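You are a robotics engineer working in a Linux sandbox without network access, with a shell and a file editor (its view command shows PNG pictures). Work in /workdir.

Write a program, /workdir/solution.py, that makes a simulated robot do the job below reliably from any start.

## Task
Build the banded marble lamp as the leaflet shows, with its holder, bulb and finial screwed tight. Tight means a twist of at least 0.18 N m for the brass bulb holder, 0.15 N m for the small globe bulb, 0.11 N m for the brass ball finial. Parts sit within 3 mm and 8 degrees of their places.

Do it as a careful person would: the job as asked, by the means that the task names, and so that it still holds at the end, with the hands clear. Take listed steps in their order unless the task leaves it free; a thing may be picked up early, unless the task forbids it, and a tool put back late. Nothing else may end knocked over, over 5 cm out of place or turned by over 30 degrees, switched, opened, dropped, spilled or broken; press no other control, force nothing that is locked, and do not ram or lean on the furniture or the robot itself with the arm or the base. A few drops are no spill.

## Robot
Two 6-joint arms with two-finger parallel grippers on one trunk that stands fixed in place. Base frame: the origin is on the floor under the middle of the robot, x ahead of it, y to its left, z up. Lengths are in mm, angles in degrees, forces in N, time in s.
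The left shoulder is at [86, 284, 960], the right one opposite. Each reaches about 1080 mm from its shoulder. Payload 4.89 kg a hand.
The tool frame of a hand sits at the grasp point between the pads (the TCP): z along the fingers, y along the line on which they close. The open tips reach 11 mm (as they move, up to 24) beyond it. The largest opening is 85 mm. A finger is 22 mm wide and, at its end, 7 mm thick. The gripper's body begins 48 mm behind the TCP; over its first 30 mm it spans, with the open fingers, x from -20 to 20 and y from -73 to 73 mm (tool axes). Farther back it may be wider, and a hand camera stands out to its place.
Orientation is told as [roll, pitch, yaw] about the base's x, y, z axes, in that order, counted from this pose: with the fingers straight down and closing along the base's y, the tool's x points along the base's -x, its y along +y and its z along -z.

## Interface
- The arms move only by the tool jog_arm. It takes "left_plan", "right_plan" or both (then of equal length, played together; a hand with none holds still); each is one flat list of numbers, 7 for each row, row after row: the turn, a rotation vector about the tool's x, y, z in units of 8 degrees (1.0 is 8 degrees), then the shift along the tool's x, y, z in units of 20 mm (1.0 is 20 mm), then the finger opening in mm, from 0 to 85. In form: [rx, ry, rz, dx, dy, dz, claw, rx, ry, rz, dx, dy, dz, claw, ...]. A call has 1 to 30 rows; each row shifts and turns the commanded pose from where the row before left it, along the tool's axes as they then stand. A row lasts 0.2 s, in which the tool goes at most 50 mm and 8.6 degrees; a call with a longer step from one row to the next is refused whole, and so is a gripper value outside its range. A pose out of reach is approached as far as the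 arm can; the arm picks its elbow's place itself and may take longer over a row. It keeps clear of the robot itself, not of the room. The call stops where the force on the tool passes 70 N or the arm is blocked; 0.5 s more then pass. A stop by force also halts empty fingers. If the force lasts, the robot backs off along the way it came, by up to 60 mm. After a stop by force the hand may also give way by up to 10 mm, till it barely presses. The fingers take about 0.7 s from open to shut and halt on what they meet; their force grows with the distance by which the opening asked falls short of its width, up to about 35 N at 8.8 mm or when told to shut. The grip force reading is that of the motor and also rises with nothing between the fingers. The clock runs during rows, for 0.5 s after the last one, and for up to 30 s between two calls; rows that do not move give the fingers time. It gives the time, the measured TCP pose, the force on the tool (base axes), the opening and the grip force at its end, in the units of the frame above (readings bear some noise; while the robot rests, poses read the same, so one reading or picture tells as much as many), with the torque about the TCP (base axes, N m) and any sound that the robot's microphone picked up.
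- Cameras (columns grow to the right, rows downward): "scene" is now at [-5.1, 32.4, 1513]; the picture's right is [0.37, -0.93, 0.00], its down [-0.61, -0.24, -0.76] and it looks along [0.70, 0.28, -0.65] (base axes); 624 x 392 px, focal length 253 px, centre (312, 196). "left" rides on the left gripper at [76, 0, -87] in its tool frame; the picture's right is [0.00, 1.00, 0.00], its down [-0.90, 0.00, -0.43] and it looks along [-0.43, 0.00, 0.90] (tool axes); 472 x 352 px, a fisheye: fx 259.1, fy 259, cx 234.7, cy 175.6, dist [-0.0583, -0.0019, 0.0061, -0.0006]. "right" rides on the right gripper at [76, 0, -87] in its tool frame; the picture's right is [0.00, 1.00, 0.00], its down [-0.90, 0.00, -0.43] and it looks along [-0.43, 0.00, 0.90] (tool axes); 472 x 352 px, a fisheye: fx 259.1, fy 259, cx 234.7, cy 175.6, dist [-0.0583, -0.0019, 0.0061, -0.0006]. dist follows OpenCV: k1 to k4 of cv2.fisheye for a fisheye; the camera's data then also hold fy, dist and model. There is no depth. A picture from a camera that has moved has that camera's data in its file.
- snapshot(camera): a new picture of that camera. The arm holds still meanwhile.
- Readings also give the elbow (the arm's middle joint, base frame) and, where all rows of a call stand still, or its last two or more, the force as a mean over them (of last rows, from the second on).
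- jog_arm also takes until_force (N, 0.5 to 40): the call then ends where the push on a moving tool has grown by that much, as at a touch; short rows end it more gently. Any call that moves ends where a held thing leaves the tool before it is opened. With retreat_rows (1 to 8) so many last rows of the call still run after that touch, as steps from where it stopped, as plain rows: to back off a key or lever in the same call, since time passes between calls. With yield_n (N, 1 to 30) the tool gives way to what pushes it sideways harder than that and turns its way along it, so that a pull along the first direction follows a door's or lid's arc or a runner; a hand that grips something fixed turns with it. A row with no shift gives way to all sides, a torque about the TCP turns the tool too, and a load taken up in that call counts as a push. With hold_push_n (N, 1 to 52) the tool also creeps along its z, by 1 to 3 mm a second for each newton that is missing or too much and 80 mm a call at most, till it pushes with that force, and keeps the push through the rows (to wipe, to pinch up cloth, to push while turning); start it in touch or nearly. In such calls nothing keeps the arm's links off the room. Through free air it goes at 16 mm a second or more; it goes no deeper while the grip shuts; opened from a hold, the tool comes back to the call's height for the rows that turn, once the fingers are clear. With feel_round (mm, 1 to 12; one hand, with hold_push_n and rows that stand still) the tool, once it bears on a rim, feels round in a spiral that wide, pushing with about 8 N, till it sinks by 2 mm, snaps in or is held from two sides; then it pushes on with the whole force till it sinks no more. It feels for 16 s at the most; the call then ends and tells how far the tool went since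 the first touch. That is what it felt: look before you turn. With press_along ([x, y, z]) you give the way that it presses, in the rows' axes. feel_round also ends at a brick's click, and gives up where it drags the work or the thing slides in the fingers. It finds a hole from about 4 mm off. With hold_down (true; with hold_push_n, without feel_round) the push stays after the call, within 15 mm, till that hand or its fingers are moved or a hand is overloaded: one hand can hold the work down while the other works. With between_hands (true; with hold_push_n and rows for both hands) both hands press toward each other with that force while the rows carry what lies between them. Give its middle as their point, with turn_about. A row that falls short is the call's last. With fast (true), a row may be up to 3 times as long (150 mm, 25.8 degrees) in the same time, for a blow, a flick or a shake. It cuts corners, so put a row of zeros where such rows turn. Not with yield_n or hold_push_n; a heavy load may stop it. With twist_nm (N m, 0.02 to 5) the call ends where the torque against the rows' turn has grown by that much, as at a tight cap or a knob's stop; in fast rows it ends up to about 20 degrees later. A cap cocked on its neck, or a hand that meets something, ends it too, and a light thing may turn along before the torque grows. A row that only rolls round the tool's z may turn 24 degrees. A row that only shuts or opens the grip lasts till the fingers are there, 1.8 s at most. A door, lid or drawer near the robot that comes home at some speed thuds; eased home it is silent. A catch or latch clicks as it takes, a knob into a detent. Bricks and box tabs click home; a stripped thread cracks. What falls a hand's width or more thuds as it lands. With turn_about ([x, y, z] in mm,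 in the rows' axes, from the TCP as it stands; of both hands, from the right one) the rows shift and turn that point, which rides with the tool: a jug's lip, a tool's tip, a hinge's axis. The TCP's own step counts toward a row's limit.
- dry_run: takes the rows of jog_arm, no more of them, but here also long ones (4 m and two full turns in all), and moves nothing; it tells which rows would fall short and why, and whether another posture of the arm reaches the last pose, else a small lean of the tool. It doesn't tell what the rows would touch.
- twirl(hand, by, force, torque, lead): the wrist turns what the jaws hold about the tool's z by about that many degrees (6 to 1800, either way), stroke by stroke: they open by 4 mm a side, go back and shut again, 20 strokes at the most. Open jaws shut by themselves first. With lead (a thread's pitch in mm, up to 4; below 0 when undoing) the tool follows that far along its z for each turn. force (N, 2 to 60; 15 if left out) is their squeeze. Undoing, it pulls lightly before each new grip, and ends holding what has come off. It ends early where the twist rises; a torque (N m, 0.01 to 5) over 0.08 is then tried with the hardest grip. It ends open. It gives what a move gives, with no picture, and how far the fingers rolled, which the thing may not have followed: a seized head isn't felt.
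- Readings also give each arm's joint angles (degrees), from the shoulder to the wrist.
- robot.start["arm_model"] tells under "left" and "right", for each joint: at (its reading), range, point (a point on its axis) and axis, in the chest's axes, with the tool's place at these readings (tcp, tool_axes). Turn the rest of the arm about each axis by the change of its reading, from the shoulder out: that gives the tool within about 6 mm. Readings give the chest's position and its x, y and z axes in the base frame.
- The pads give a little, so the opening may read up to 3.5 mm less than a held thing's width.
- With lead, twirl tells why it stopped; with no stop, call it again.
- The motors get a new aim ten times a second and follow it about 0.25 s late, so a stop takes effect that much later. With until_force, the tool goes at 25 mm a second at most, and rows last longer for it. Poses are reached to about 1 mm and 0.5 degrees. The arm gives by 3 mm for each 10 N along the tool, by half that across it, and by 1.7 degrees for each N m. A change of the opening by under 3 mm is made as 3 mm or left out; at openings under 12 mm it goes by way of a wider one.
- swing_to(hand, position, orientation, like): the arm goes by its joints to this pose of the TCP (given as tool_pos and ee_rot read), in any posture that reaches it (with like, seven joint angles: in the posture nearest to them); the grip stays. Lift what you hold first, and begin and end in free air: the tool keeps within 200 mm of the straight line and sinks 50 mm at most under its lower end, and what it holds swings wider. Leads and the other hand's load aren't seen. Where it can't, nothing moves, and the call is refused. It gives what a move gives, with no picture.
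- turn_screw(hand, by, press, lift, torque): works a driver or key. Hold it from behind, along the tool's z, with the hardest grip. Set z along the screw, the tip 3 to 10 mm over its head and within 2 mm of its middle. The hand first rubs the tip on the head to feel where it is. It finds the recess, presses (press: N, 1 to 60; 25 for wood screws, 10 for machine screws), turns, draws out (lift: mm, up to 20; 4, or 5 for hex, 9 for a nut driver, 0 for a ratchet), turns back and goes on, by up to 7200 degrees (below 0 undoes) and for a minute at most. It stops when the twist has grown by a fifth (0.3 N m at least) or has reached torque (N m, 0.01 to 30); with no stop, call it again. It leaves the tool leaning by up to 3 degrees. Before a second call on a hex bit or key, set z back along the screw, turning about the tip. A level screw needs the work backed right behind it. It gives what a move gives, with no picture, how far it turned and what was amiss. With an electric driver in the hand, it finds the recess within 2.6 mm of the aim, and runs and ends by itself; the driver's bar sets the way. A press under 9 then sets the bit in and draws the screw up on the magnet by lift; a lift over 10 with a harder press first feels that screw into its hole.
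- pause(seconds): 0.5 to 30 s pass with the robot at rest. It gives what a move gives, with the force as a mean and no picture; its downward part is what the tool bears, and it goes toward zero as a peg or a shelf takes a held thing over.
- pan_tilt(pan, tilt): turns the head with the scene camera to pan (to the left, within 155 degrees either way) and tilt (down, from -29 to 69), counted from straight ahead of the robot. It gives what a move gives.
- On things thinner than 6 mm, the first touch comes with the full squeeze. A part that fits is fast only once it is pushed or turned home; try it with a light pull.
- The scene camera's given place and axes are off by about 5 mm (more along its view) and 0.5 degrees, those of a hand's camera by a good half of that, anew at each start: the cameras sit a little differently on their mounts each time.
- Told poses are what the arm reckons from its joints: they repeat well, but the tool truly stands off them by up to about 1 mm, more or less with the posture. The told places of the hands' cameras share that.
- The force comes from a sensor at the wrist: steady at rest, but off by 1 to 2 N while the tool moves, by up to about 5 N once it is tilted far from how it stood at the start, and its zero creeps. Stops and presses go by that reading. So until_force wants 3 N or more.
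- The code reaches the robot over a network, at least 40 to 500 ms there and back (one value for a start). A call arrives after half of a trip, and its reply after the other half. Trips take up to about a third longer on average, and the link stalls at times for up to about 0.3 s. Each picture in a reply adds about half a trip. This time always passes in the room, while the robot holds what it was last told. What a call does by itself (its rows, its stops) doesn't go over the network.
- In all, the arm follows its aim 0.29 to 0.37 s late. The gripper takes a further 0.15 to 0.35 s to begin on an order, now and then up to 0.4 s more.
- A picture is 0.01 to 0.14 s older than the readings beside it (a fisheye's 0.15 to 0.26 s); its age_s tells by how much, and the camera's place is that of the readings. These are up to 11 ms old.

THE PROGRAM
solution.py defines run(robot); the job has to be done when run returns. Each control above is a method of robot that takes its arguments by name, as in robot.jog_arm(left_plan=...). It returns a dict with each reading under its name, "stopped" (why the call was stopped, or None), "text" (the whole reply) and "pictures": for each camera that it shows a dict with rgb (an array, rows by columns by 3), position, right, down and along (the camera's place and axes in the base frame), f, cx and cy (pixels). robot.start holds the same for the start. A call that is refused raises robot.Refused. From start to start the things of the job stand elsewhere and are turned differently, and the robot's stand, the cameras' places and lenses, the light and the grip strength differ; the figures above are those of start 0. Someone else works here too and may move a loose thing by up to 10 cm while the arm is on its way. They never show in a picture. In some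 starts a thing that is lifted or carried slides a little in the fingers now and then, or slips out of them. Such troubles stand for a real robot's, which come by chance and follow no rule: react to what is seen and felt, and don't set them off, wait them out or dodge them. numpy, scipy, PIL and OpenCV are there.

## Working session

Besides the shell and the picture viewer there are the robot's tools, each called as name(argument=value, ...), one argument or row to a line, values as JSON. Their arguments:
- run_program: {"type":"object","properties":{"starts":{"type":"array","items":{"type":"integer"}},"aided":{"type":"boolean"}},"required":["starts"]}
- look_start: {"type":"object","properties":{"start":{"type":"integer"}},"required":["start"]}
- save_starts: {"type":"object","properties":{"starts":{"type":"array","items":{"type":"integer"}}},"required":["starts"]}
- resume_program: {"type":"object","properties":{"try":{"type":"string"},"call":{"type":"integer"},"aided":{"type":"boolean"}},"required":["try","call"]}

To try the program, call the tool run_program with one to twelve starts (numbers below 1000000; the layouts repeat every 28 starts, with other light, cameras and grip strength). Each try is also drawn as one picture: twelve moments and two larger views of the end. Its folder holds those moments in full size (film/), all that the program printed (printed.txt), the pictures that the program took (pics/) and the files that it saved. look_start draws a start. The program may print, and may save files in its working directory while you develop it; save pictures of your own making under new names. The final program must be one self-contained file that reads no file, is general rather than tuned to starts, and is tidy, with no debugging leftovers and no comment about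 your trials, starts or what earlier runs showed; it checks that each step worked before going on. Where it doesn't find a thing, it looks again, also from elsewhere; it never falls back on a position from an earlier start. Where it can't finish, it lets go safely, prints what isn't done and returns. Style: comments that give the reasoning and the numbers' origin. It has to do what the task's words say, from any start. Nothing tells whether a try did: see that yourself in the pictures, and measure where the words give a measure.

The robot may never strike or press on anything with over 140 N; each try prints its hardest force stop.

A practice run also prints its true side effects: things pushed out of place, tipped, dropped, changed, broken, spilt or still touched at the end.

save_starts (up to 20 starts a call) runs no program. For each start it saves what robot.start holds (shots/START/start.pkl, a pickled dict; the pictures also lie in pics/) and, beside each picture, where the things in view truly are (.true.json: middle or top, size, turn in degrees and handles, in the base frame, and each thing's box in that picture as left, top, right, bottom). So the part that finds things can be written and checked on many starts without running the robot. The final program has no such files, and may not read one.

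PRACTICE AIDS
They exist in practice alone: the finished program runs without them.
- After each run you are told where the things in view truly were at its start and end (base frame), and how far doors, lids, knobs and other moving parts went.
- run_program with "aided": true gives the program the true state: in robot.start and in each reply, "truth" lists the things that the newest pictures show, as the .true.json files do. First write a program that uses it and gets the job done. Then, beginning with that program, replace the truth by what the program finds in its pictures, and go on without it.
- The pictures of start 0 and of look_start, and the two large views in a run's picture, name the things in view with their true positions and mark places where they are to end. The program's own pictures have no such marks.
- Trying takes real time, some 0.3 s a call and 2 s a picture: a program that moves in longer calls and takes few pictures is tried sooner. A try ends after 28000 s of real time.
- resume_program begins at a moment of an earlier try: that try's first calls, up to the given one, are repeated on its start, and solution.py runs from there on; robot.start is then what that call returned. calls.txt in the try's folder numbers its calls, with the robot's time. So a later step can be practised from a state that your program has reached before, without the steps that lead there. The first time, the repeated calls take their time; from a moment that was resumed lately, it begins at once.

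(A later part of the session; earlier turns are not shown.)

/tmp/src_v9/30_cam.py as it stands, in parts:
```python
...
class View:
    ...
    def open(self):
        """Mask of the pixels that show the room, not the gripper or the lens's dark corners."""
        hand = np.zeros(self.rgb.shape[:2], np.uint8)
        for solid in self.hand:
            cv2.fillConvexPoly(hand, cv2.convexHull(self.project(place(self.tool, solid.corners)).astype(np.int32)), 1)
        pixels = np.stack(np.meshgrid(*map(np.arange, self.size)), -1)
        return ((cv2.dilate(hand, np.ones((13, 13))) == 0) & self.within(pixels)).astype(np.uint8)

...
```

run_program(
  starts=[122,123,124,125,126,127,128,129,130,131,132,133],
)

```text
start 122: the program ran to its end; ended at 1218 s after 347 calls; force stops 0; side effects: none; picture: runs/034_start122/film.png
truly, at the start (base frame, mm): marble lamp foot middle [794.0, 318.0, 821.0], turned 99.0 degrees; short marble block middle [873.0, 442.0, 756.0], turned 126.0 degrees; brass band middle [668.0, 583.0, 761.0], turned -93.0 degrees; thin marble block middle [885.0, 654.0, 746.0], turned -176.0 degrees; brass band middle [664.0, 508.0, 761.0], turned -93.0 degrees; thin marble block middle [769.0, 430.0, 746.0], turned -92.0 degrees; brass band middle [661.0, 433.0, 761.0], turned -93.0 degrees; tall marble block middle [789.0, 207.0, 762.0], turned 107.0 degrees; harp saddle middle [819.0, 665.0, 752.0], turned 68.0 degrees; brass lamp harp middle [710.0, -156.0, 817.0], turned -96.0 degrees; small lampshade middle [1044.0, 5.0, 794.0], turned -19.0 degrees; brass bulb holder middle [812.0, 90.0, 755.0], turned -66.0 degrees; small globe bulb middle [644.0, 43.0, 759.0], turned -7.0 degrees; brass ball finial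 middle [888.0, 115.0, 752.0], turned 139.0 degrees; oak peg board middle [662.0, 458.0, 751.0], turned -93.0 degrees; oak parts stand middle [714.0, -111.0, 755.0], turned -96.0 degrees
truly, at the end (base frame, mm): marble lamp foot middle [795.0, 318.0, 821.0], turned 99.0 degrees; short marble block middle [794.0, 318.0, 782.0], turned -81.0 degrees; brass band middle [795.0, 318.0, 819.0], turned -172.0 degrees; thin marble block middle [794.0, 318.0, 828.0], turned -171.0 degrees; brass band middle [795.0, 317.0, 801.0], turned 9.0 degrees; thin marble block middle [795.0, 317.0, 810.0], turned 99.0 degrees; brass band middle [795.0, 317.0, 837.0], turned 9.0 degrees; tall marble block middle [794.0, 318.0, 862.0], turned -81.0 degrees; harp saddle middle [795.0, 317.0, 896.0], turned -172.0 degrees; brass lamp harp middle [795.0, 317.0, 955.0], turned 9.0 degrees; small lampshade middle [795.0, 317.0, 960.0], turned 10.0 degrees; brass bulb holder middle [795.0, 318.0, 910.0], turned 70.0 degrees; small globe bulb middle [795.0, 318.0, 944.0], turned 70.0 degrees; brass ball finial middle [795.0, 317.0, 1029.0], turned -132.0 degrees; oak peg board middle [662.0, 458.0, 751.0], turned -93.0 degrees
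the lamp is built, and holder, bulb and finial are tight

start 123: the program ran to its end; ended at 1388 s after 431 calls; force stops 0; side effects: none; picture: runs/034_start123/film.png
truly, at the start (base frame, mm): marble lamp foot middle [882.0, 152.0, 821.0], turned -159.0 degrees; short marble block middle [875.0, 436.0, 756.0], turned -99.0 degrees; brass band middle [770.0, 547.0, 761.0], turned -94.0 degrees; thin marble block middle [936.0, 545.0, 746.0], turned -134.0 degrees; brass band middle [764.0, 472.0, 761.0], turned -94.0 degrees; thin marble block middle [742.0, 650.0, 746.0], turned 45.0 degrees; brass band middle [758.0, 398.0, 761.0], turned -94.0 degrees; tall marble block middle [876.0, 307.0, 762.0], turned -39.0 degrees; harp saddle middle [742.0, 217.0, 757.0], turned -130.0 degrees; brass lamp harp middle [724.0, -105.0, 817.0], turned -86.0 degrees; small lampshade middle [950.0, -45.0, 794.0], turned -90.0 degrees; brass bulb holder middle [716.0, 114.0, 755.0], turned 99.0 degrees; small globe bulb middle [859.0, -176.0, 759.0], turned 76.0 degrees; brass ball finial middle [821.0, -29.0, 752.0], turned 7.0 degrees; oak parts stand middle [720.0, -61.0, 755.0], turned -86.0 degrees; oak peg board middle [760.0, 422.0, 751.0], turned -94.0 degrees
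truly, at the end (base frame, mm): marble lamp foot middle [804.0, 130.0, 821.0], turned 179.0 degrees; short marble block middle [804.0, 129.0, 782.0], turned -91.0 degrees; brass band middle [804.0, 130.0, 801.0], turned 178.0 degrees; thin marble block middle [804.0, 130.0, 810.0], turned 178.0 degrees; brass band middle [804.0, 130.0, 819.0], turned -92.0 degrees; thin marble block middle [804.0, 130.0, 828.0], turned 178.0 degrees; brass band middle [804.0, 130.0, 837.0], turned -92.0 degrees; tall marble block middle [804.0, 130.0, 862.0], turned -92.0 degrees; harp saddle middle [804.0, 130.0, 896.0], turned 88.0 degrees; brass lamp harp middle [804.0, 130.0, 954.0], turned -92.0 degrees; small lampshade middle [804.0, 130.0, 959.0], turned -93.0 degrees; brass bulb holder middle [804.0, 130.0, 909.0], turned 5.0 degrees; small globe bulb middle [804.0, 130.0, 944.0], turned 74.0 degrees; brass ball finial middle [804.0, 130.0, 1028.0], turned -156.0 degrees; oak peg board middle [760.0, 422.0, 751.0], turned -94.0 degrees
the thin block has slipped out; looking again
the lamp is built, and holder, bulb and finial are tight

start 124: the program ran to its end; ended at 1439 s after 468 calls; force stops 0; side effects: none; picture: runs/034_start124/film.png
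truly, at the start (base frame, mm): marble lamp foot middle [957.0, 39.0, 821.0], turned -175.0 degrees; short marble block middle [848.0, 110.0, 756.0], turned -92.0 degrees; brass band middle [714.0, 497.0, 761.0], turned -93.0 degrees; thin marble block middle [901.0, 336.0, 746.0], turned 4.0 degrees; brass band middle [710.0, 423.0, 761.0], turned -93.0 degrees; thin marble block middle [846.0, 466.0, 746.0], turned -95.0 degrees; brass band middle [706.0, 348.0, 761.0], turned -93.0 degrees; tall marble block middle [1002.0, 303.0, 762.0], turned 88.0 degrees; harp saddle middle [893.0, 218.0, 752.0], turned 1.0 degrees; brass lamp harp middle [737.0, -166.0, 817.0], turned -85.0 degrees; small lampshade middle [917.0, -205.0, 794.0], turned -99.0 degrees; brass bulb holder middle [864.0, -55.0, 755.0], turned 167.0 degrees; small globe bulb middle [677.0, -46.0, 761.0], turned 133.0 degrees; brass ball finial middle [789.0, 201.0, 752.0], turned -141.0 degrees; oak peg board middle [707.0, 373.0, 751.0], turned -93.0 degrees; oak parts stand middle [732.0, -122.0, 755.0], turned -85.0 degrees
truly, at the end (base frame, mm): marble lamp foot middle [742.0, 60.0, 821.0], turned -90.0 degrees; short marble block middle [742.0, 60.0, 782.0], turned -90.0 degrees; brass band middle [742.0, 60.0, 837.0], turned 0.0 degrees; thin marble block middle [742.0, 60.0, 828.0], turned 0.0 degrees; brass band middle [742.0, 59.0, 819.0], turned -1.0 degrees; thin marble block middle [742.0, 60.0, 810.0], turned -91.0 degrees; brass band middle [742.0, 59.0, 801.0], turned 0.0 degrees; tall marble block middle [741.0, 59.0, 862.0], turned 89.0 degrees; harp saddle middle [742.0, 60.0, 896.0], turned 0.0 degrees; brass lamp harp middle [742.0, 60.0, 955.0], turned 1.0 degrees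; small lampshade middle [742.0, 60.0, 960.0], turned -61.0 degrees; brass bulb holder middle [742.0, 60.0, 910.0], turned -123.0 degrees; small globe bulb middle [742.0, 60.0, 944.0], turned -169.0 degrees; brass ball finial middle [742.0, 60.0, 1029.0], turned 93.0 degrees; oak peg board middle [707.0, 373.0, 751.0], turned -93.0 degrees
the foot has been moved; looking again
the band has slipped out; looking again
the fingers shut to 43.6 mm on the bulb; looking again
the lamp is built, and holder, bulb and finial are tight

start 125: the program ran to its end; ended at 1304 s after 392 calls; force stops 0; side effects: none; picture: runs/034_start125/film.png
truly, at the start (base frame, mm): marble lamp foot middle [831.0, 162.0, 821.0], turned -11.0 degrees; short marble block middle [803.0, 336.0, 756.0], turned 150.0 degrees; brass band middle [671.0, 590.0, 761.0], turned -93.0 degrees; thin marble block middle [765.0, 449.0, 746.0], turned 128.0 degrees; brass band middle [667.0, 515.0, 761.0], turned -93.0 degrees; thin marble block middle [750.0, 709.0, 746.0], turned -37.0 degrees; brass band middle [663.0, 440.0, 761.0], turned -93.0 degrees; tall marble block middle [903.0, 369.0, 762.0], turned 25.0 degrees; harp saddle middle [662.0, 158.0, 752.0], turned -145.0 degrees; brass lamp harp middle [684.0, -141.0, 817.0], turned -85.0 degrees; small lampshade middle [817.0, -140.0, 794.0], turned 7.0 degrees; brass bulb holder middle [787.0, 263.0, 755.0], turned 173.0 degrees; small globe bulb middle [690.0, 13.0, 767.0], turned 72.0 degrees; brass ball finial middle [784.0, 4.0, 752.0], turned -84.0 degrees; oak peg board middle [664.0, 465.0, 751.0], turned -93.0 degrees; oak parts stand middle [678.0, -97.0, 755.0], turned -85.0 degrees
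truly, at the end (base frame, mm): marble lamp foot middle [830.0, 162.0, 821.0], turned -12.0 degrees; short marble block middle [830.0, 162.0, 782.0], turned 79.0 degrees; brass band middle [831.0, 163.0, 837.0], turned 78.0 degrees; thin marble block middle [831.0, 163.0, 828.0], turned -102.0 degrees; brass band middle [831.0, 162.0, 801.0], turned -12.0 degrees; thin marble block middle [830.0, 163.0, 810.0], turned 78.0 degrees; brass band middle [831.0, 163.0, 819.0], turned -12.0 degrees; tall marble block middle [830.0, 163.0, 862.0], turned -12.0 degrees; harp saddle middle [830.0, 163.0, 896.0], turned 168.0 degrees; brass lamp harp middle [830.0, 163.0, 955.0], turned -12.0 degrees; small lampshade middle [830.0, 162.0, 960.0], turned 47.0 degrees; brass bulb holder middle [830.0, 162.0, 910.0], turned -67.0 degrees; small globe bulb middle [830.0, 162.0, 944.0], turned -74.0 degrees; brass ball finial middle [830.0, 163.0, 1029.0], turned -1.0 degrees; oak peg board middle [664.0, 465.0, 751.0], turned -93.0 degrees
the holder is not seen where it was; looking again
the lamp is built, and holder, bulb and finial are tight

start 126: the program ran to its end; ended at 1210 s after 343 calls; force stops 0; side effects: none; picture: runs/034_start126/film.png
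truly, at the start (base frame, mm): marble lamp foot middle [956.0, 81.0, 821.0], turned -45.0 degrees; short marble block middle [828.0, 305.0, 756.0], turned -120.0 degrees; brass band middle [672.0, 606.0, 761.0], turned -82.0 degrees; thin marble block middle [714.0, 217.0, 746.0], turned -30.0 degrees; brass band middle [683.0, 532.0, 761.0], turned -82.0 degrees; thin marble block middle [839.0, 638.0, 746.0], turned 14.0 degrees; brass band middle [694.0, 458.0, 761.0], turned -82.0 degrees; tall marble block middle [850.0, 436.0, 762.0], turned -80.0 degrees; harp saddle middle [700.0, 294.0, 752.0], turned -11.0 degrees; brass lamp harp middle [678.0, -183.0, 817.0], turned -90.0 degrees; small lampshade middle [870.0, -202.0, 794.0], turned 148.0 degrees; brass bulb holder middle [794.0, 99.0, 755.0], turned -103.0 degrees; small globe bulb middle [625.0, -239.0, 759.0], turned -122.0 degrees; brass ball finial middle [813.0, 176.0, 752.0], turned 130.0 degrees; oak parts stand middle [677.0, -138.0, 755.0], turned -90.0 degrees; oak peg board middle [690.0, 482.0, 751.0], turned -82.0 degrees
truly, at the end (base frame, mm): marble lamp foot middle [692.0, 60.0, 821.0], turned -89.0 degrees; short marble block middle [693.0, 60.0, 782.0], turned -179.0 degrees; brass band middle [693.0, 60.0, 801.0], turned 91.0 degrees; thin marble block middle [693.0, 60.0, 810.0], turned 91.0 degrees; brass band middle [693.0, 60.0, 819.0], turned 91.0 degrees; thin marble block middle [693.0, 60.0, 828.0], turned 0.0 degrees; brass band middle [692.0, 60.0, 836.0], turned 91.0 degrees; tall marble block middle [693.0, 60.0, 861.0], turned 91.0 degrees; harp saddle middle [692.0, 60.0, 895.0], turned 1.0 degrees; brass lamp harp middle [692.0, 60.0, 954.0], turned 1.0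 degrees; small lampshade middle [692.0, 60.0, 959.0], turned -117.0 degrees; brass bulb holder middle [692.0, 60.0, 909.0], turned 80.0 degrees; small globe bulb middle [692.0, 60.0, 944.0], turned 24.0 degrees; brass ball finial middle [692.0, 60.0, 1028.0], turned 41.0 degrees; oak peg board middle [690.0, 482.0, 751.0], turned -82.0 degrees
the lamp is built, and holder, bulb and finial are tight

start 127: the program ran to its end; ended at 1398 s after 363 calls; force stops 0; side effects: none; picture: runs/034_start127/film.png
truly, at the start (base frame, mm): marble lamp foot middle [952.0, 119.0, 821.0], turned -73.0 degrees; short marble block middle [768.0, 374.0, 756.0], turned 10.0 degrees; brass band middle [685.0, 552.0, 761.0], turned -90.0 degrees; thin marble block middle [848.0, 301.0, 746.0], turned -81.0 degrees; brass band middle [685.0, 477.0, 761.0], turned -90.0 degrees; thin marble block middle [941.0, 283.0, 746.0], turned -33.0 degrees; brass band middle [685.0, 402.0, 761.0], turned -90.0 degrees; tall marble block middle [828.0, 550.0, 762.0], turned -52.0 degrees; harp saddle middle [787.0, 667.0, 752.0], turned -157.0 degrees; brass lamp harp middle [683.0, -161.0, 817.0], turned -90.0 degrees; small lampshade middle [824.0, -103.0, 794.0], turned -170.0 degrees; brass bulb holder middle [843.0, 192.0, 755.0], turned 163.0 degrees; small globe bulb middle [642.0, 153.0, 759.0], turned -90.0 degrees; brass ball finial middle [613.0, -161.0, 752.0], turned 128.0 degrees; oak peg board middle [685.0, 427.0, 751.0], turned -90.0 degrees; oak parts stand middle [682.0, -116.0, 755.0], turned -90.0 degrees
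truly, at the end (base frame, mm): marble lamp foot middle [681.0, 60.0, 821.0], turned -90.0 degrees; short marble block middle [681.0, 60.0, 782.0], turned -1.0 degrees; brass band middle [681.0, 60.0, 819.0], turned -1.0 degrees; thin marble block middle [681.0, 60.0, 828.0], turned -91.0 degrees; brass band middle [681.0, 60.0, 801.0], turned 89.0 degrees; thin marble block middle [681.0, 60.0, 810.0], turned -90.0 degrees; brass band middle [681.0, 60.0, 837.0], turned -1.0 degrees; tall marble block middle [681.0, 60.0, 862.0], turned 90.0 degrees; harp saddle middle [681.0, 60.0, 896.0], turned -1.0 degrees; brass lamp harp middle [681.0, 60.0, 955.0], turned -1.0 degrees; small lampshade middle [681.0, 60.0, 960.0], turned -63.0 degrees; brass bulb holder middle [681.0, 60.0, 910.0], turned 180.0 degrees; small globe bulb middle [681.0, 60.0, 944.0], turned 31.0 degrees; brass ball finial middle [681.0, 60.0, 1029.0], turned -17.0 degrees; oak peg board middle [685.0, 427.0, 751.0], turned -90.0 degrees
the lamp is built, and holder, bulb and finial are tight

start 128: the program ran to its end; ended at 1730 s after 524 calls; force stops 0; side effects: none; picture: runs/034_start128/film.png
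truly, at the start (base frame, mm): marble lamp foot middle [706.0, 72.0, 821.0], turned 90.0 degrees; short marble block middle [847.0, 402.0, 756.0], turned 9.0 degrees; brass band middle [726.0, 599.0, 761.0], turned -87.0 degrees; thin marble block middle [785.0, 238.0, 746.0], turned -144.0 degrees; brass band middle [729.0, 524.0, 761.0], turned -87.0 degrees; thin marble block middle [932.0, 309.0, 746.0], turned 47.0 degrees; brass band middle [733.0, 449.0, 761.0], turned -87.0 degrees; tall marble block middle [868.0, 149.0, 762.0], turned 70.0 degrees; harp saddle middle [697.0, 327.0, 757.0], turned -87.0 degrees; brass lamp harp middle [705.0, -212.0, 817.0], turned -97.0 degrees; small lampshade middle [934.0, -171.0, 794.0], turned 167.0 degrees; brass bulb holder middle [799.0, -237.0, 755.0], turned -179.0 degrees; small globe bulb middle [820.0, 58.0, 759.0], turned 156.0 degrees; brass ball finial middle [912.0, 25.0, 752.0], turned 159.0 degrees; oak parts stand middle [710.0, -167.0, 755.0], turned -97.0 degrees; oak peg board middle [732.0, 474.0, 751.0], turned -87.0 degrees
truly, at the end (base frame, mm): marble lamp foot middle [730.0, 13.0, 821.0], turned 90.0 degrees; short marble block middle [730.0, 13.0, 782.0], turned 0.0 degrees; brass band middle [731.0, 13.0, 819.0], turned 90.0 degrees; thin marble block middle [730.0, 12.0, 810.0], turned 179.0 degrees; brass band middle [731.0, 12.0, 801.0], turned 0.0 degrees; thin marble block middle [730.0, 12.0, 828.0], turned 0.0 degrees; brass band middle [731.0, 13.0, 837.0], turned 90.0 degrees; tall marble block middle [731.0, 12.0, 862.0], turned 89.0 degrees; harp saddle middle [730.0, 13.0, 896.0], turned 178.0 degrees; brass lamp harp middle [730.0, 13.0, 955.0], turned 179.0 degrees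; small lampshade middle [731.0, 13.0, 959.0], turned -124.0 degrees; brass bulb holder middle [730.0, 13.0, 910.0], turned -20.0 degrees; small globe bulb middle [730.0, 13.0, 944.0], turned 64.0 degrees; brass ball finial middle [730.0, 13.0, 1028.0], turned -125.0 degrees; oak peg board middle [732.0, 474.0, 751.0], turned -87.0 degrees
the thin block has slipped out; looking again
the band has slipped out; looking again
the holder has slipped out; looking again
the lamp is built, and holder, bulb and finial are tight

start 129: the program ran to its end; ended at 1270 s after 381 calls; force stops 0; side effects: none; picture: runs/034_start129/film.png
truly, at the start (base frame, mm): marble lamp foot middle [869.0, 80.0, 821.0], turned -88.0 degrees; short marble block middle [871.0, 346.0, 756.0], turned 127.0 degrees; brass band middle [734.0, 597.0, 761.0], turned -89.0 degrees; thin marble block middle [901.0, 244.0, 746.0], turned -95.0 degrees; brass band middle [736.0, 522.0, 761.0], turned -89.0 degrees; thin marble block middle [852.0, 576.0, 746.0], turned 87.0 degrees; brass band middle [738.0, 447.0, 761.0], turned -89.0 degrees; tall marble block middle [697.0, 230.0, 762.0], turned -16.0 degrees; harp saddle middle [675.0, 94.0, 752.0], turned -131.0 degrees; brass lamp harp middle [662.0, -212.0, 817.0], turned -95.0 degrees; small lampshade middle [958.0, -95.0, 794.0], turned -17.0 degrees; brass bulb holder middle [757.0, 46.0, 755.0], turned -151.0 degrees; small globe bulb middle [794.0, -278.0, 759.0], turned 65.0 degrees; brass ball finial middle [766.0, 188.0, 752.0], turned 66.0 degrees; oak parts stand middle [665.0, -167.0, 755.0], turned -95.0 degrees
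truly, at the end (base frame, mm): marble lamp foot middle [730.0, 60.0, 821.0], turned -90.0 degrees; short marble block middle [730.0, 60.0, 782.0], turned 90.0 degrees; brass band middle [730.0, 60.0, 819.0], turned -1.0 degrees; thin marble block middle [730.0, 60.0, 828.0], turned -91.0 degrees; brass band middle [730.0, 60.0, 801.0], turned 90.0 degrees; thin marble block middle [730.0, 61.0, 810.0], turned -91.0 degrees; brass band middle [730.0, 60.0, 837.0], turned 89.0 degrees; tall marble block middle [730.0, 60.0, 862.0], turned 179.0 degrees; harp saddle middle [730.0, 60.0, 896.0], turned 179.0 degrees; brass lamp harp middle [730.0, 60.0, 955.0], turned 0.0 degrees; small lampshade middle [730.0, 61.0, 960.0], turned 0.0 degrees; brass bulb holder middle [730.0, 60.0, 910.0], turned 153.0 degrees; small globe bulb middle [730.0, 60.0, 944.0], turned 42.0 degrees; brass ball finial middle [730.0, 60.0, 1029.0], turned -144.0 degrees; oak peg board middle [737.0, 472.0, 751.0], turned -89.0 degrees
the lamp is built, and holder, bulb and finial are tight

start 130: the program ran to its end; ended at 1735 s after 475 calls; force stops 0; side effects: none; picture: runs/034_start130/film.png
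truly, at the start (base frame, mm): marble lamp foot middle [890.0, 104.0, 821.0], turned -24.0 degrees; short marble block middle [724.0, 39.0, 756.0], turned -45.0 degrees; brass band middle [712.0, 530.0, 761.0], turned -83.0 degrees; thin marble block middle [880.0, 361.0, 746.0], turned 22.0 degrees; brass band middle [722.0, 456.0, 761.0], turned -83.0 degrees; thin marble block middle [874.0, 542.0, 746.0], turned -52.0 degrees; brass band middle [732.0, 381.0, 761.0], turned -83.0 degrees; tall marble block middle [888.0, 280.0, 762.0], turned 88.0 degrees; harp saddle middle [862.0, 529.0, 764.0], turned 118.0 degrees; brass lamp harp middle [810.0, -272.0, 817.0], turned -81.0 degrees; small lampshade middle [995.0, -73.0, 794.0], turned -100.0 degrees; brass bulb holder middle [921.0, 222.0, 755.0], turned 1.0 degrees; small globe bulb middle [834.0, -61.0, 758.0], turned 118.0 degrees; brass ball finial middle [750.0, 131.0, 752.0], turned 118.0 degrees; oak peg board middle [729.0, 406.0, 751.0], turned -83.0 degrees; oak parts stand middle [802.0, -228.0, 755.0], turned -81.0 degrees
truly, at the end (base frame, mm): marble lamp foot middle [754.0, -36.0, 821.0], turned 0.0 degrees; short marble block middle [754.0, -35.0, 782.0], turned 90.0 degrees; brass band middle [754.0, -36.0, 801.0], turned 90.0 degrees; thin marble block middle [754.0, -36.0, 810.0], turned -1.0 degrees; brass band middle [754.0, -35.0, 837.0], turned -1.0 degrees; thin marble block middle [754.0, -36.0, 828.0], turned -90.0 degrees; brass band middle [754.0, -35.0, 819.0], turned 90.0 degrees; tall marble block middle [754.0, -35.0, 862.0], turned -91.0 degrees; harp saddle middle [754.0, -35.0, 896.0], turned 0.0 degrees; brass lamp harp middle [754.0, -35.0, 955.0], turned -180.0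 degrees; small lampshade middle [754.0, -36.0, 960.0], turned -60.0 degrees; brass bulb holder middle [754.0, -36.0, 910.0], turned -49.0 degrees; small globe bulb middle [754.0, -36.0, 944.0], turned -176.0 degrees; brass ball finial middle [754.0, -35.0, 1029.0], turned 97.0 degrees; oak peg board middle [729.0, 406.0, 751.0], turned -83.0 degrees
the holder is not seen where it was; looking again
the finial is not seen where it was; looking again
the lamp is built, and holder, bulb and finial are tight

start 131: the program ran to its end; ended at 1591 s after 510 calls; force stops 0; side effects: none; picture: runs/034_start131/film.png
truly, at the start (base frame, mm): marble lamp foot middle [932.0, 32.0, 821.0], turned -132.0 degrees; short marble block middle [771.0, 223.0, 756.0], turned -141.0 degrees; brass band middle [707.0, 571.0, 761.0], turned -85.0 degrees; thin marble block middle [805.0, 417.0, 746.0], turned 16.0 degrees; brass band middle [714.0, 496.0, 761.0], turned -85.0 degrees; thin marble block middle [885.0, 367.0, 746.0], turned 98.0 degrees; brass band middle [720.0, 421.0, 761.0], turned -85.0 degrees; tall marble block middle [892.0, 609.0, 762.0], turned -25.0 degrees; harp saddle middle [695.0, 655.0, 757.0], turned 68.0 degrees; brass lamp harp middle [719.0, -256.0, 817.0], turned -85.0 degrees; small lampshade middle [920.0, -232.0, 794.0], turned -15.0 degrees; brass bulb holder middle [793.0, 100.0, 755.0], turned 117.0 degrees; small globe bulb middle [658.0, -48.0, 759.0], turned -177.0 degrees; brass ball finial middle [783.0, -9.0, 752.0], turned 120.0 degrees; oak peg board middle [718.0, 446.0, 751.0], turned -85.0 degrees; oak parts stand middle [714.0, -211.0, 755.0], turned -85.0 degrees
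truly, at the end (base frame, mm): marble lamp foot middle [754.0, -23.0, 821.0], turned -180.0 degrees; short marble block middle [754.0, -23.0, 782.0], turned -179.0 degrees; brass band middle [754.0, -23.0, 801.0], turned 0.0 degrees; thin marble block middle [754.0, -23.0, 810.0], turned 179.0 degrees; brass band middle [754.0, -23.0, 819.0], turned 90.0 degrees; thin marble block middle [753.0, -23.0, 828.0], turned 90.0 degrees; brass band middle [753.0, -23.0, 837.0], turned 90.0 degrees; tall marble block middle [754.0, -23.0, 862.0], turned -89.0 degrees; harp saddle middle [753.0, -23.0, 896.0], turned -179.0 degrees; brass lamp harp middle [753.0, -23.0, 955.0], turned -179.0 degrees; small lampshade middle [753.0, -23.0, 960.0], turned 61.0 degrees; brass bulb holder middle [754.0, -23.0, 910.0], turned -168.0 degrees; small globe bulb middle [754.0, -23.0, 944.0], turned -162.0 degrees; brass ball finial middle [753.0, -23.0, 1028.0], turned 132.0 degrees; oak peg board middle [718.0, 446.0, 751.0], turned -85.0 degrees
the holder is not seen where it was; looking again
the holder has slipped out; looking again
the finial has got out of the fingers; looking again
the lamp is built, and holder, bulb and finial are tight

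start 132: the program ran to its end; ended at 1201 s after 354 calls; force stops 0; side effects: none; picture: runs/034_start132/film.png
truly, at the start (base frame, mm): marble lamp foot middle [867.0, 172.0, 821.0], turned 175.0 degrees; short marble block middle [719.0, 269.0, 756.0], turned -134.0 degrees; brass band middle [767.0, 645.0, 761.0], turned -98.0 degrees; thin marble block middle [886.0, 688.0, 746.0], turned 79.0 degrees; brass band middle [756.0, 571.0, 761.0], turned -98.0 degrees; thin marble block middle [855.0, 280.0, 746.0], turned 169.0 degrees; brass band middle [746.0, 497.0, 761.0], turned -98.0 degrees; tall marble block middle [854.0, 607.0, 762.0], turned 84.0 degrees; harp saddle middle [889.0, 495.0, 752.0], turned -139.0 degrees; brass lamp harp middle [725.0, -156.0, 817.0], turned -104.0 degrees; small lampshade middle [1016.0, -108.0, 794.0], turned -152.0 degrees; brass bulb holder middle [926.0, 290.0, 755.0], turned -97.0 degrees; small globe bulb middle [734.0, 63.0, 759.0], turned 164.0 degrees; brass ball finial middle [868.0, 66.0, 752.0], turned -171.0 degrees; oak peg board middle [750.0, 522.0, 751.0], turned -98.0 degrees; oak parts stand middle [734.0, -112.0, 755.0], turned -104.0 degrees
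truly, at the end (base frame, mm): marble lamp foot middle [791.0, 108.0, 821.0], turned 180.0 degrees; short marble block middle [791.0, 108.0, 782.0], turned 0.0 degrees; brass band middle [791.0, 108.0, 837.0], turned 179.0 degrees; thin marble block middle [790.0, 108.0, 810.0], turned -91.0 degrees; brass band middle [791.0, 108.0, 801.0], turned 90.0 degrees; thin marble block middle [791.0, 108.0, 828.0], turned 179.0 degrees; brass band middle [790.0, 108.0, 819.0], turned -1.0 degrees; tall marble block middle [791.0, 107.0, 862.0], turned -91.0 degrees; harp saddle middle [791.0, 108.0, 896.0], turned -1.0 degrees; brass lamp harp middle [791.0, 108.0, 955.0], turned 0.0 degrees; small lampshade middle [791.0, 108.0, 960.0], turned -120.0 degrees; brass bulb holder middle [791.0, 108.0, 910.0], turned -118.0 degrees; small globe bulb middle [791.0, 108.0, 944.0], turned -126.0 degrees; brass ball finial middle [791.0, 108.0, 1029.0], turned -148.0 degrees; oak peg board middle [750.0, 522.0, 751.0], turned -98.0 degrees
the lamp is built, and holder, bulb and finial are tight

start 133: the program ran to its end; ended at 1610 s after 476 calls; force stops 0; side effects: none; picture: runs/034_start133/film.png
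truly, at the start (base frame, mm): marble lamp foot middle [784.0, 250.0, 821.0], turned 88.0 degrees; short marble block middle [848.0, 361.0, 756.0], turned 169.0 degrees; brass band middle [671.0, 588.0, 761.0], turned -89.0 degrees; thin marble block middle [719.0, 725.0, 746.0], turned 154.0 degrees; brass band middle [672.0, 513.0, 761.0], turned -89.0 degrees; thin marble block middle [847.0, 469.0, 746.0], turned -4.0 degrees; brass band middle [673.0, 438.0, 761.0], turned -89.0 degrees; tall marble block middle [662.0, 114.0, 762.0], turned 160.0 degrees; harp saddle middle [763.0, 565.0, 752.0], turned 42.0 degrees; brass lamp harp middle [656.0, -128.0, 817.0], turned -93.0 degrees; small lampshade middle [863.0, -112.0, 794.0], turned -151.0 degrees; brass bulb holder middle [788.0, 158.0, 755.0], turned -9.0 degrees; small globe bulb middle [880.0, 100.0, 759.0], turned -168.0 degrees; brass ball finial middle [921.0, 228.0, 752.0], turned -45.0 degrees; oak parts stand middle [658.0, -83.0, 755.0], turned -93.0 degrees; oak peg board middle [673.0, 463.0, 751.0], turned -89.0 degrees
truly, at the end (base frame, mm): marble lamp foot middle [767.0, 121.0, 821.0], turned 90.0 degrees; short marble block middle [768.0, 122.0, 782.0], turned 90.0 degrees; brass band middle [767.0, 122.0, 819.0], turned 90.0 degrees; thin marble block middle [767.0, 122.0, 810.0], turned -91.0 degrees; brass band middle [768.0, 122.0, 801.0], turned 89.0 degrees; thin marble block middle [768.0, 121.0, 828.0], turned 180.0 degrees; brass band middle [768.0, 121.0, 837.0], turned -1.0 degrees; tall marble block middle [767.0, 121.0, 862.0], turned -1.0 degrees; harp saddle middle [767.0, 121.0, 896.0], turned 0.0 degrees; brass lamp harp middle [767.0, 121.0, 955.0], turned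 0.0 degrees; small lampshade middle [767.0, 120.0, 959.0], turned -179.0 degrees; brass bulb holder middle [767.0, 121.0, 910.0], turned -138.0 degrees; small globe bulb middle [767.0, 121.0, 944.0], turned -106.0 degrees; brass ball finial middle [767.0, 120.0, 1028.0], turned 136.0 degrees; oak peg board middle [673.0, 463.0, 751.0], turned -89.0 degrees
the foot is not seen where it was; looking again
the fingers met something at the finial; looking again
the lamp is built, and holder, bulb and finial are tight
```

```bash
cd /workdir; cp solution.py /tmp/solution_v9.py; cp solution.py dev/solution_v9_final.py; ls runs/034_start122; grep -h twirl runs/034_start122/calls.txt | cut -c1-300; for s in $(seq 122 133); do echo "== $s"; grep twirl runs/034_start$s/calls.txt | cut -c1-260; cat runs/034_start$s/printed.txt | tail -2; done | head -120
```

```text
calls.txt
film
film.png
pics
printed.txt
solution.py
265 755.3 s twirl
266 792.5 s twirl
283 894.1 s twirl
284 916.9 s twirl
342 1111.8 s twirl
343 1175.0 s twirl
344 1210.4 s twirl
== 122
265 755.3 s twirl
266 792.5 s twirl
283 894.1 s twirl
284 916.9 s twirl
342 1111.8 s twirl
343 1175.0 s twirl
344 1210.4 s twirl
the lamp is built, and holder, bulb and finial are tight
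== 123
339 904.2 s twirl
340 951.3 s twirl
359 1056.4 s twirl
360 1079.8 s twirl
418 1266.3 s twirl
419 1328.9 s twirl
420 1363.2 s twirl
the thin block has slipped out; looking again
the lamp is built, and holder, bulb and finial are tight
== 124
384 971.0 s twirl
385 1007.5 s twirl
402 1109.4 s twirl
403 1133.2 s twirl
463 1332.6 s twirl
464 1394.9 s twirl
465 1430.4 s twirl
the fingers shut to 43.6 mm on the bulb; looking again
the lamp is built, and holder, bulb and finial are tight
== 125
310 831.6 s twirl
311 877.0 s twirl
327 975.9 s twirl
328 998.7 s twirl
387 1196.0 s twirl
388 1259.6 s twirl
389 1295.0 s twirl
the holder is not seen where it was; looking again
the lamp is built, and holder, bulb and finial are tight
== 126
262 723.8 s twirl
263 772.4 s twirl
279 873.4 s twirl
280 898.0 s twirl
338 1098.6 s twirl
339 1164.5 s twirl
340 1200.4 s twirl
the lamp is built, and holder, bulb and finial are tight
== 127
278 862.4 s twirl
279 911.9 s twirl
296 1022.5 s twirl
297 1046.8 s twirl
358 1285.6 s twirl
359 1350.0 s twirl
360 1387.3 s twirl
the lamp is built, and holder, bulb and finial are tight
== 128
430 1199.2 s twirl
431 1245.9 s twirl
447 1349.8 s twirl
448 1374.4 s twirl
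511 1607.5 s twirl
512 1670.0 s twirl
513 1705.8 s twirl
the holder has slipped out; looking again
the lamp is built, and holder, bulb and finial are tight
== 129
288 761.8 s twirl
289 818.5 s twirl
306 923.1 s twirl
307 947.4 s twirl
368 1148.1 s twirl
369 1212.7 s twirl
370 1247.6 s twirl
the lamp is built, and holder, bulb and finial are tight
== 130
386 1199.7 s twirl
387 1247.2 s twirl
404 1360.1 s twirl
405 1384.1 s twirl
470 1623.2 s twirl
471 1688.3 s twirl
472 1725.1 s twirl
the finial is not seen where it was; looking again
the lamp is built, and holder, bulb and finial are tight
== 131
360 943.5 s twirl
361 989.6 s twirl
378 1092.8 s twirl
379 1115.7 s twirl
442 1278.5 s twirl
505 1492.7 s twirl
506 1556.8 s twirl
507 1582.5 s twirl
the finial has got out of the fingers; looking again
the lamp is built, and holder, bulb and finial are tight
== 132
272 718.8 s twirl
273 777.8 s twirl
289 876.0 s twirl
290 899.0 s twirl
349 1093.7 s twirl
350 1157.5 s twirl
351 1192.8 s twirl
the lamp is built, and holder, bulb and finial are tight
== 133
349 992.4 s twirl
350 1040.3 s twirl
366 1139.1 s twirl
367 1162.3 s twirl
471 1500.2 s twirl
472 1566.4 s twirl
473 1601.3 s twirl
the fingers met something at the finial; looking again
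the lamp is built, and holder, bulb and finial are tight
```

View /workdir/runs/034_start131/film.png

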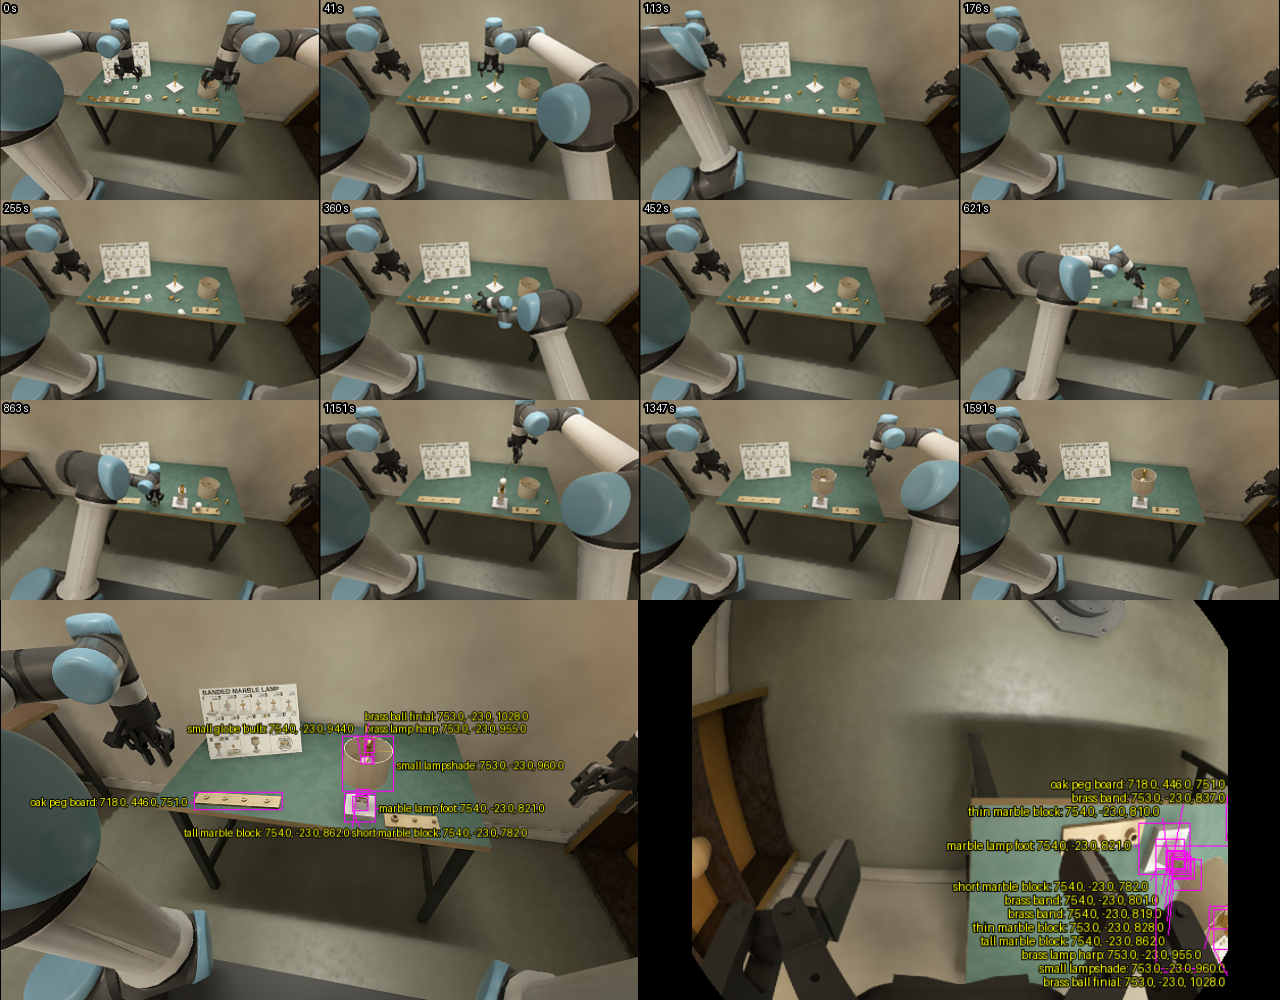

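```bash
cd /workdir; ls runs/034_start122/film; python3 - <<'E'
from PIL import Image, ImageDraw
import glob
ims=[]
for s in range(122,134):
    fs=sorted(glob.glob(f'runs/034_start{s}/film/*.png'))
    ims.append((s,Image.open(fs[0]).convert('RGB'),Image.open(fs[-1]).convert('RGB')))
print(ims[0][1].size, fs)
W,H=ims[0][1].size
box=(int(W*.2),int(H*.17),int(W*.82),int(H*.7))
w,h=box[2]-box[0],box[3]-box[1]
M=Image.new('RGB',(4*w,6*h))
for i,(s,a,b) in enumerate(ims):
    for j,im in enumerate((a,b)):
        c=im.crop(box); ImageDraw.Draw(c).text((3,3),f'{s} {"end" if j else "start"}',fill=(255,255,0))
        M.paste(c,((2*(i%2)+j)*w,(i//2)*h))
M.save('/tmp/m.png'); print(M.size)
E
```

```text
00_0s.png
01_29s.png
02_57s.png
03_132s.png
04_172s.png
05_232s.png
06_299s.png
07_386s.png
08_475s.png
09_659s.png
10_942s.png
11_1218s.png
(640, 400) ['runs/034_start133/film/00_0s.png', 'runs/034_start133/film/01_44s.png', 'runs/034_start133/film/02_124s.png', 'runs/034_start133/film/03_158s.png', 'runs/034_start133/film/04_231s.png', 'runs/034_start133/film/05_347s.png', 'runs/034_start133/film/06_490s.png', 'runs/034_start133/film/07_699s.png', 'runs/034_start133/film/08_992s.png', 'runs/034_start133/film/09_1200s.png', 'runs/034_start133/film/10_1405s.png', 'runs/034_start133/film/11_1610s.png']
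(1584, 1272)
```

View /tmp/m.png

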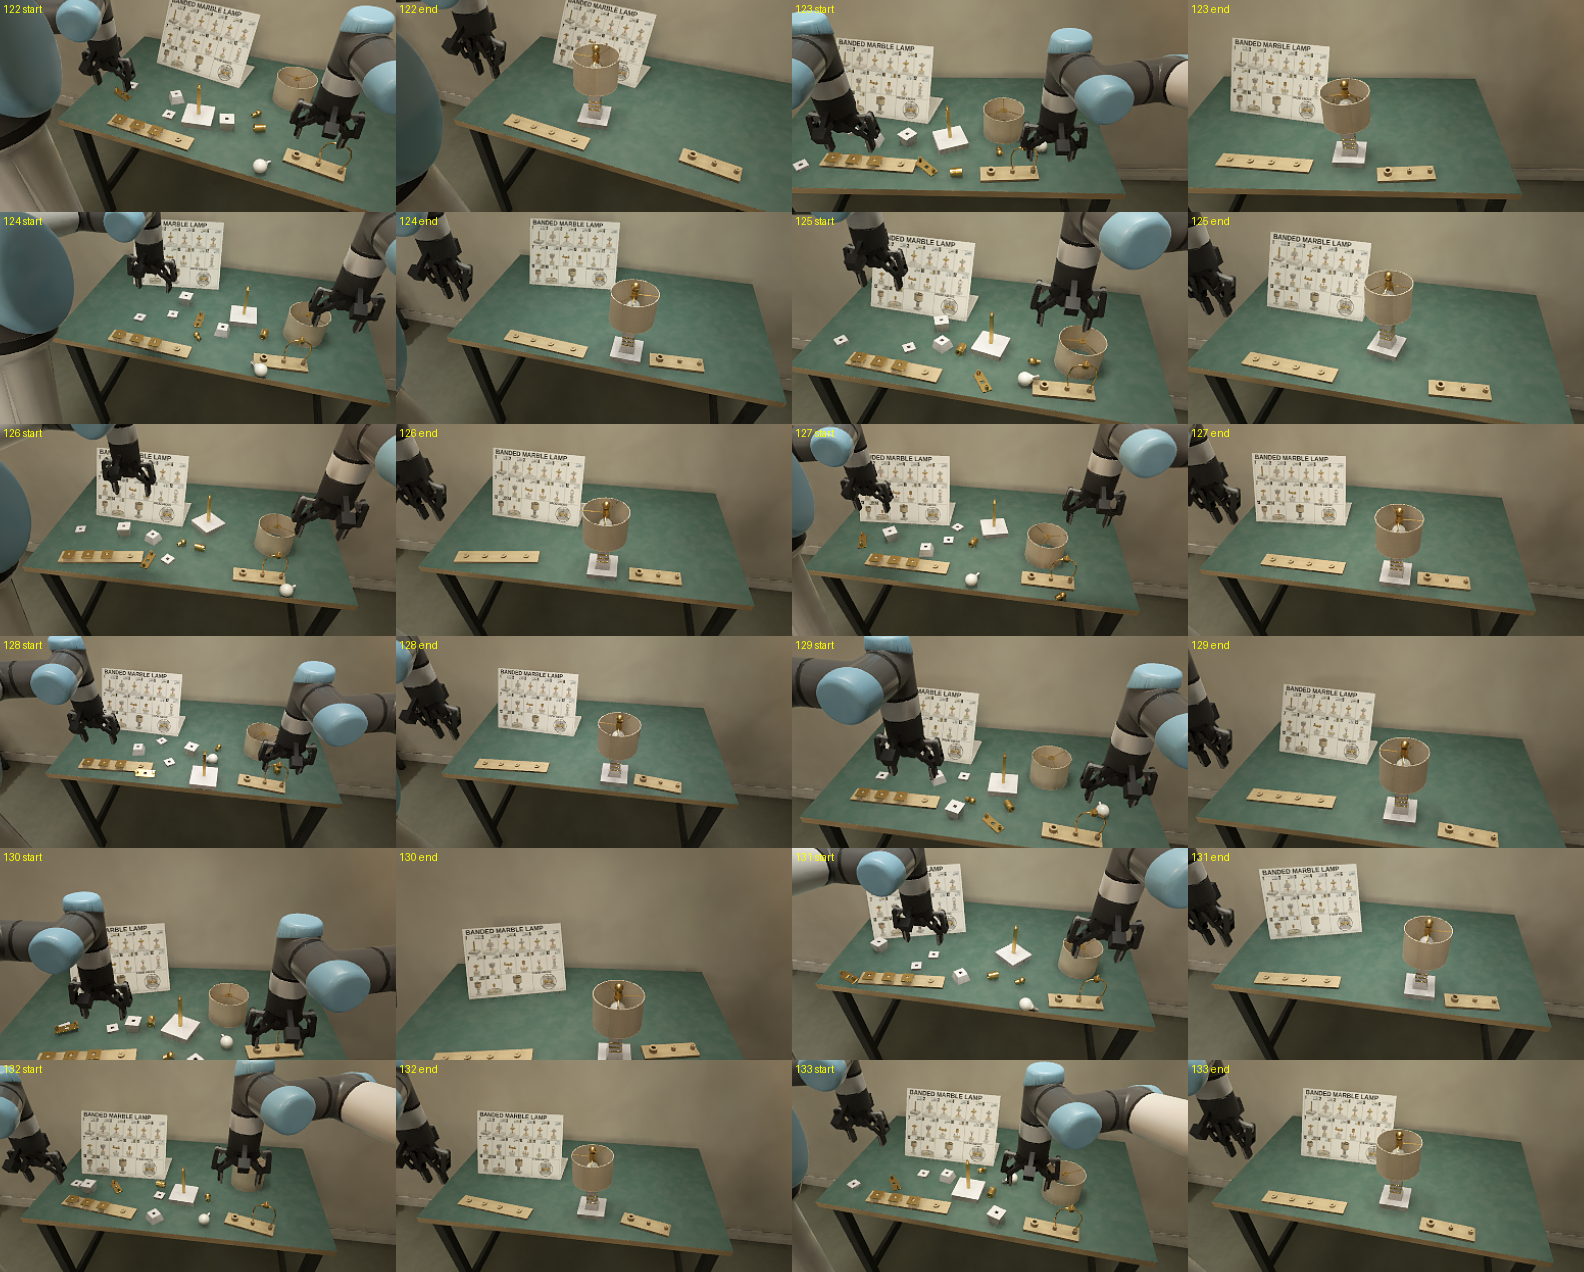

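```bash
cd /workdir; cat runs/034_start131/printed.txt; head -30 runs/034_start131/calls.txt; ls runs/034_start131/pics | head; ls runs/034_start131/pics | wc -l; sed -n 425,470p runs/034_start131/calls.txt | tr '\n' ';'
```

```text
the holder is not seen where it was; looking again
the holder has slipped out; looking again
the finial has got out of the fingers; looking again
the lamp is built, and holder, bulb and finial are tight
1 3.8 s jog_arm
2 7.9 s jog_arm
3 8.0 s snapshot
4 11.4 s jog_arm
5 11.5 s snapshot
6 15.5 s jog_arm
7 15.6 s snapshot
8 18.3 s jog_arm
9 18.4 s snapshot
10 22.6 s jog_arm
11 22.7 s snapshot
12 29.1 s jog_arm
13 29.2 s snapshot
14 31.8 s jog_arm
15 31.8 s snapshot
16 36.0 s jog_arm
17 41.4 s jog_arm
18 41.5 s snapshot
19 44.2 s jog_arm
20 44.3 s snapshot
21 48.5 s jog_arm
22 48.6 s snapshot
23 52.6 s jog_arm
24 52.7 s snapshot
25 55.5 s jog_arm
26 55.5 s snapshot
27 59.3 s jog_arm
28 59.4 s snapshot
29 93.3 s jog_arm
30 99.5 s jog_arm
000_left.json
000_left.png
000_right.json
000_right.png
000_scene.json
000_scene.png
004_left.json
004_left.png
006_left.json
006_left.png
254
425 1217.3 s snapshot;426 1226.2 s jog_arm;427 1232.9 s jog_arm;428 1234.3 s jog_arm;429 1234.4 s snapshot;430 1236.8 s jog_arm;431 1238.3 s jog_arm;432 1240.2 s jog_arm;433 1241.9 s jog_arm;434 1243.4 s jog_arm;435 1250.0 s jog_arm;436 1250.1 s snapshot;437 1253.3 s jog_arm;438 1254.4 s jog_arm;439 1255.5 s jog_arm;440 1256.8 s jog_arm;441 1256.9 s snapshot;442 1278.5 s twirl;443 1280.1 s jog_arm;444 1282.6 s jog_arm;445 1287.6 s jog_arm;446 1290.9 s jog_arm;447 1293.0 s jog_arm;448 1293.1 s snapshot;449 1296.5 s jog_arm;450 1296.6 s snapshot;451 1300.5 s jog_arm;452 1300.6 s snapshot;453 1303.4 s jog_arm;454 1303.5 s snapshot;455 1307.7 s jog_arm;456 1307.8 s snapshot;457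 1314.1 s jog_arm;458 1314.2 s snapshot;459 1316.8 s jog_arm;460 1316.8 s snapshot;461 1321.0 s jog_arm;462 1326.4 s jog_arm;463 1328.3 s jog_arm;464 1328.3 s snapshot;465 1331.9 s jog_arm;466 1332.0 s snapshot;467 1336.2 s jog_arm;468 1336.3 s snapshot;469 1340.3 s jog_arm;470 1340.3 s snapshot;
```

```bash
cd /workdir; ls runs/034_start131/pics/*.png | tr '\n' ' ' | sed 's#runs/034_start131/pics/##g'; cat > dev/pk.py <<'E'
import sys,glob
from PIL import Image, ImageDraw
run=sys.argv[1]; ns=[int(a) for a in sys.argv[2:]]
fs=[f for n in ns for f in glob.glob(f'/workdir/runs/{run}/pics/{n:03d}_*.png')]
c=min(3,len(fs)); M=Image.new('RGB',(472*c,352*((len(fs)+c-1)//c)))
for i,f in enumerate(fs):
    im=Image.open(f).convert('RGB'); ImageDraw.Draw(im).text((3,3),f.split('/')[-1],fill=(255,255,0)); M.paste(im,(472*(i%c),352*(i//c)))
M.save('/tmp/m.png')
E
cat runs/034_start131/pics/004_left.json
```

```text
000_left.png 000_right.png 000_scene.png 004_left.png 006_left.png 009_left.png 011_left.png 014_left.png 017_left.png 019_left.png 024_right.png 026_right.png 029_right.png 031_right.png 034_right.png 036_right.png 041_left.png 044_left.png 047_left.png 049_left.png 052_left.png 054_left.png 057_left.png 059_left.png 062_left.png 066_right.png 068_right.png 070_right.png 073_right.png 075_right.png 077_right.png 081_left.png 084_left.png 089_right.png 101_left.png 103_left.png 105_left.png 107_left.png 110_left.png 112_left.png 114_left.png 119_right.png 121_right.png 124_right.png 126_right.png 128_right.png 130_right.png 134_left.png 136_left.png 139_left.png 141_left.png 144_left.png 148_right.png 156_right.png 162_right.png 165_right.png 173_right.png 181_right.png 184_right.png 193_right.png 198_right.png 203_left.png 210_left.png 216_left.png 218_left.png 225_left.png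 233_left.png 236_left.png 244_left.png 251_left.png 255_left.png 263_left.png 271_left.png 274_left.png 282_left.png 290_left.png 292_left.png 299_left.png 309_left.png 312_left.png 321_left.png 330_left.png 334_left.png 341_left.png 354_left.png 358_left.png 360_left.png 363_left.png 372_left.png 390_left.png 393_left.png 401_left.png 410_left.png 414_right.png 421_right.png 430_right.png 433_right.png 443_right.png 446_right.png 451_right.png 454_right.png 457_right.png 465_right.png 468_right.png 476_right.png 480_right.png 487_right.png 492_right.png 500_left.png 502_left.png 504_left.png 506_left.png 508_left.png 510_left.png 512_left.png 516_right.png 518_right.png 520_right.png 522_right.png 524_right.png 527_right.png 531_left.png 539_left.png 544_left.png 546_left.png 554_left.png 564_left.png {"position": [623.3, 660.5, 1126.6], "right": [0.0028, 1.0, -0.0009], "down": [0.9027, -0.0021, 0.4303], "along": [0.4303, -0.002, -0.9027], "f": 259.1, "cx": 234.7, "cy": 175.6, "fy": 259.0, "dist": [-0.0583, -0.0019, 0.0061, -0.0006], "model": "fisheye", "age_s": 0.182}
```

```bash
cd /workdir; python3 dev/pk.py 034_start131 480 487 492 531 539 544 546 554 564
```

```text
(no output)
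```

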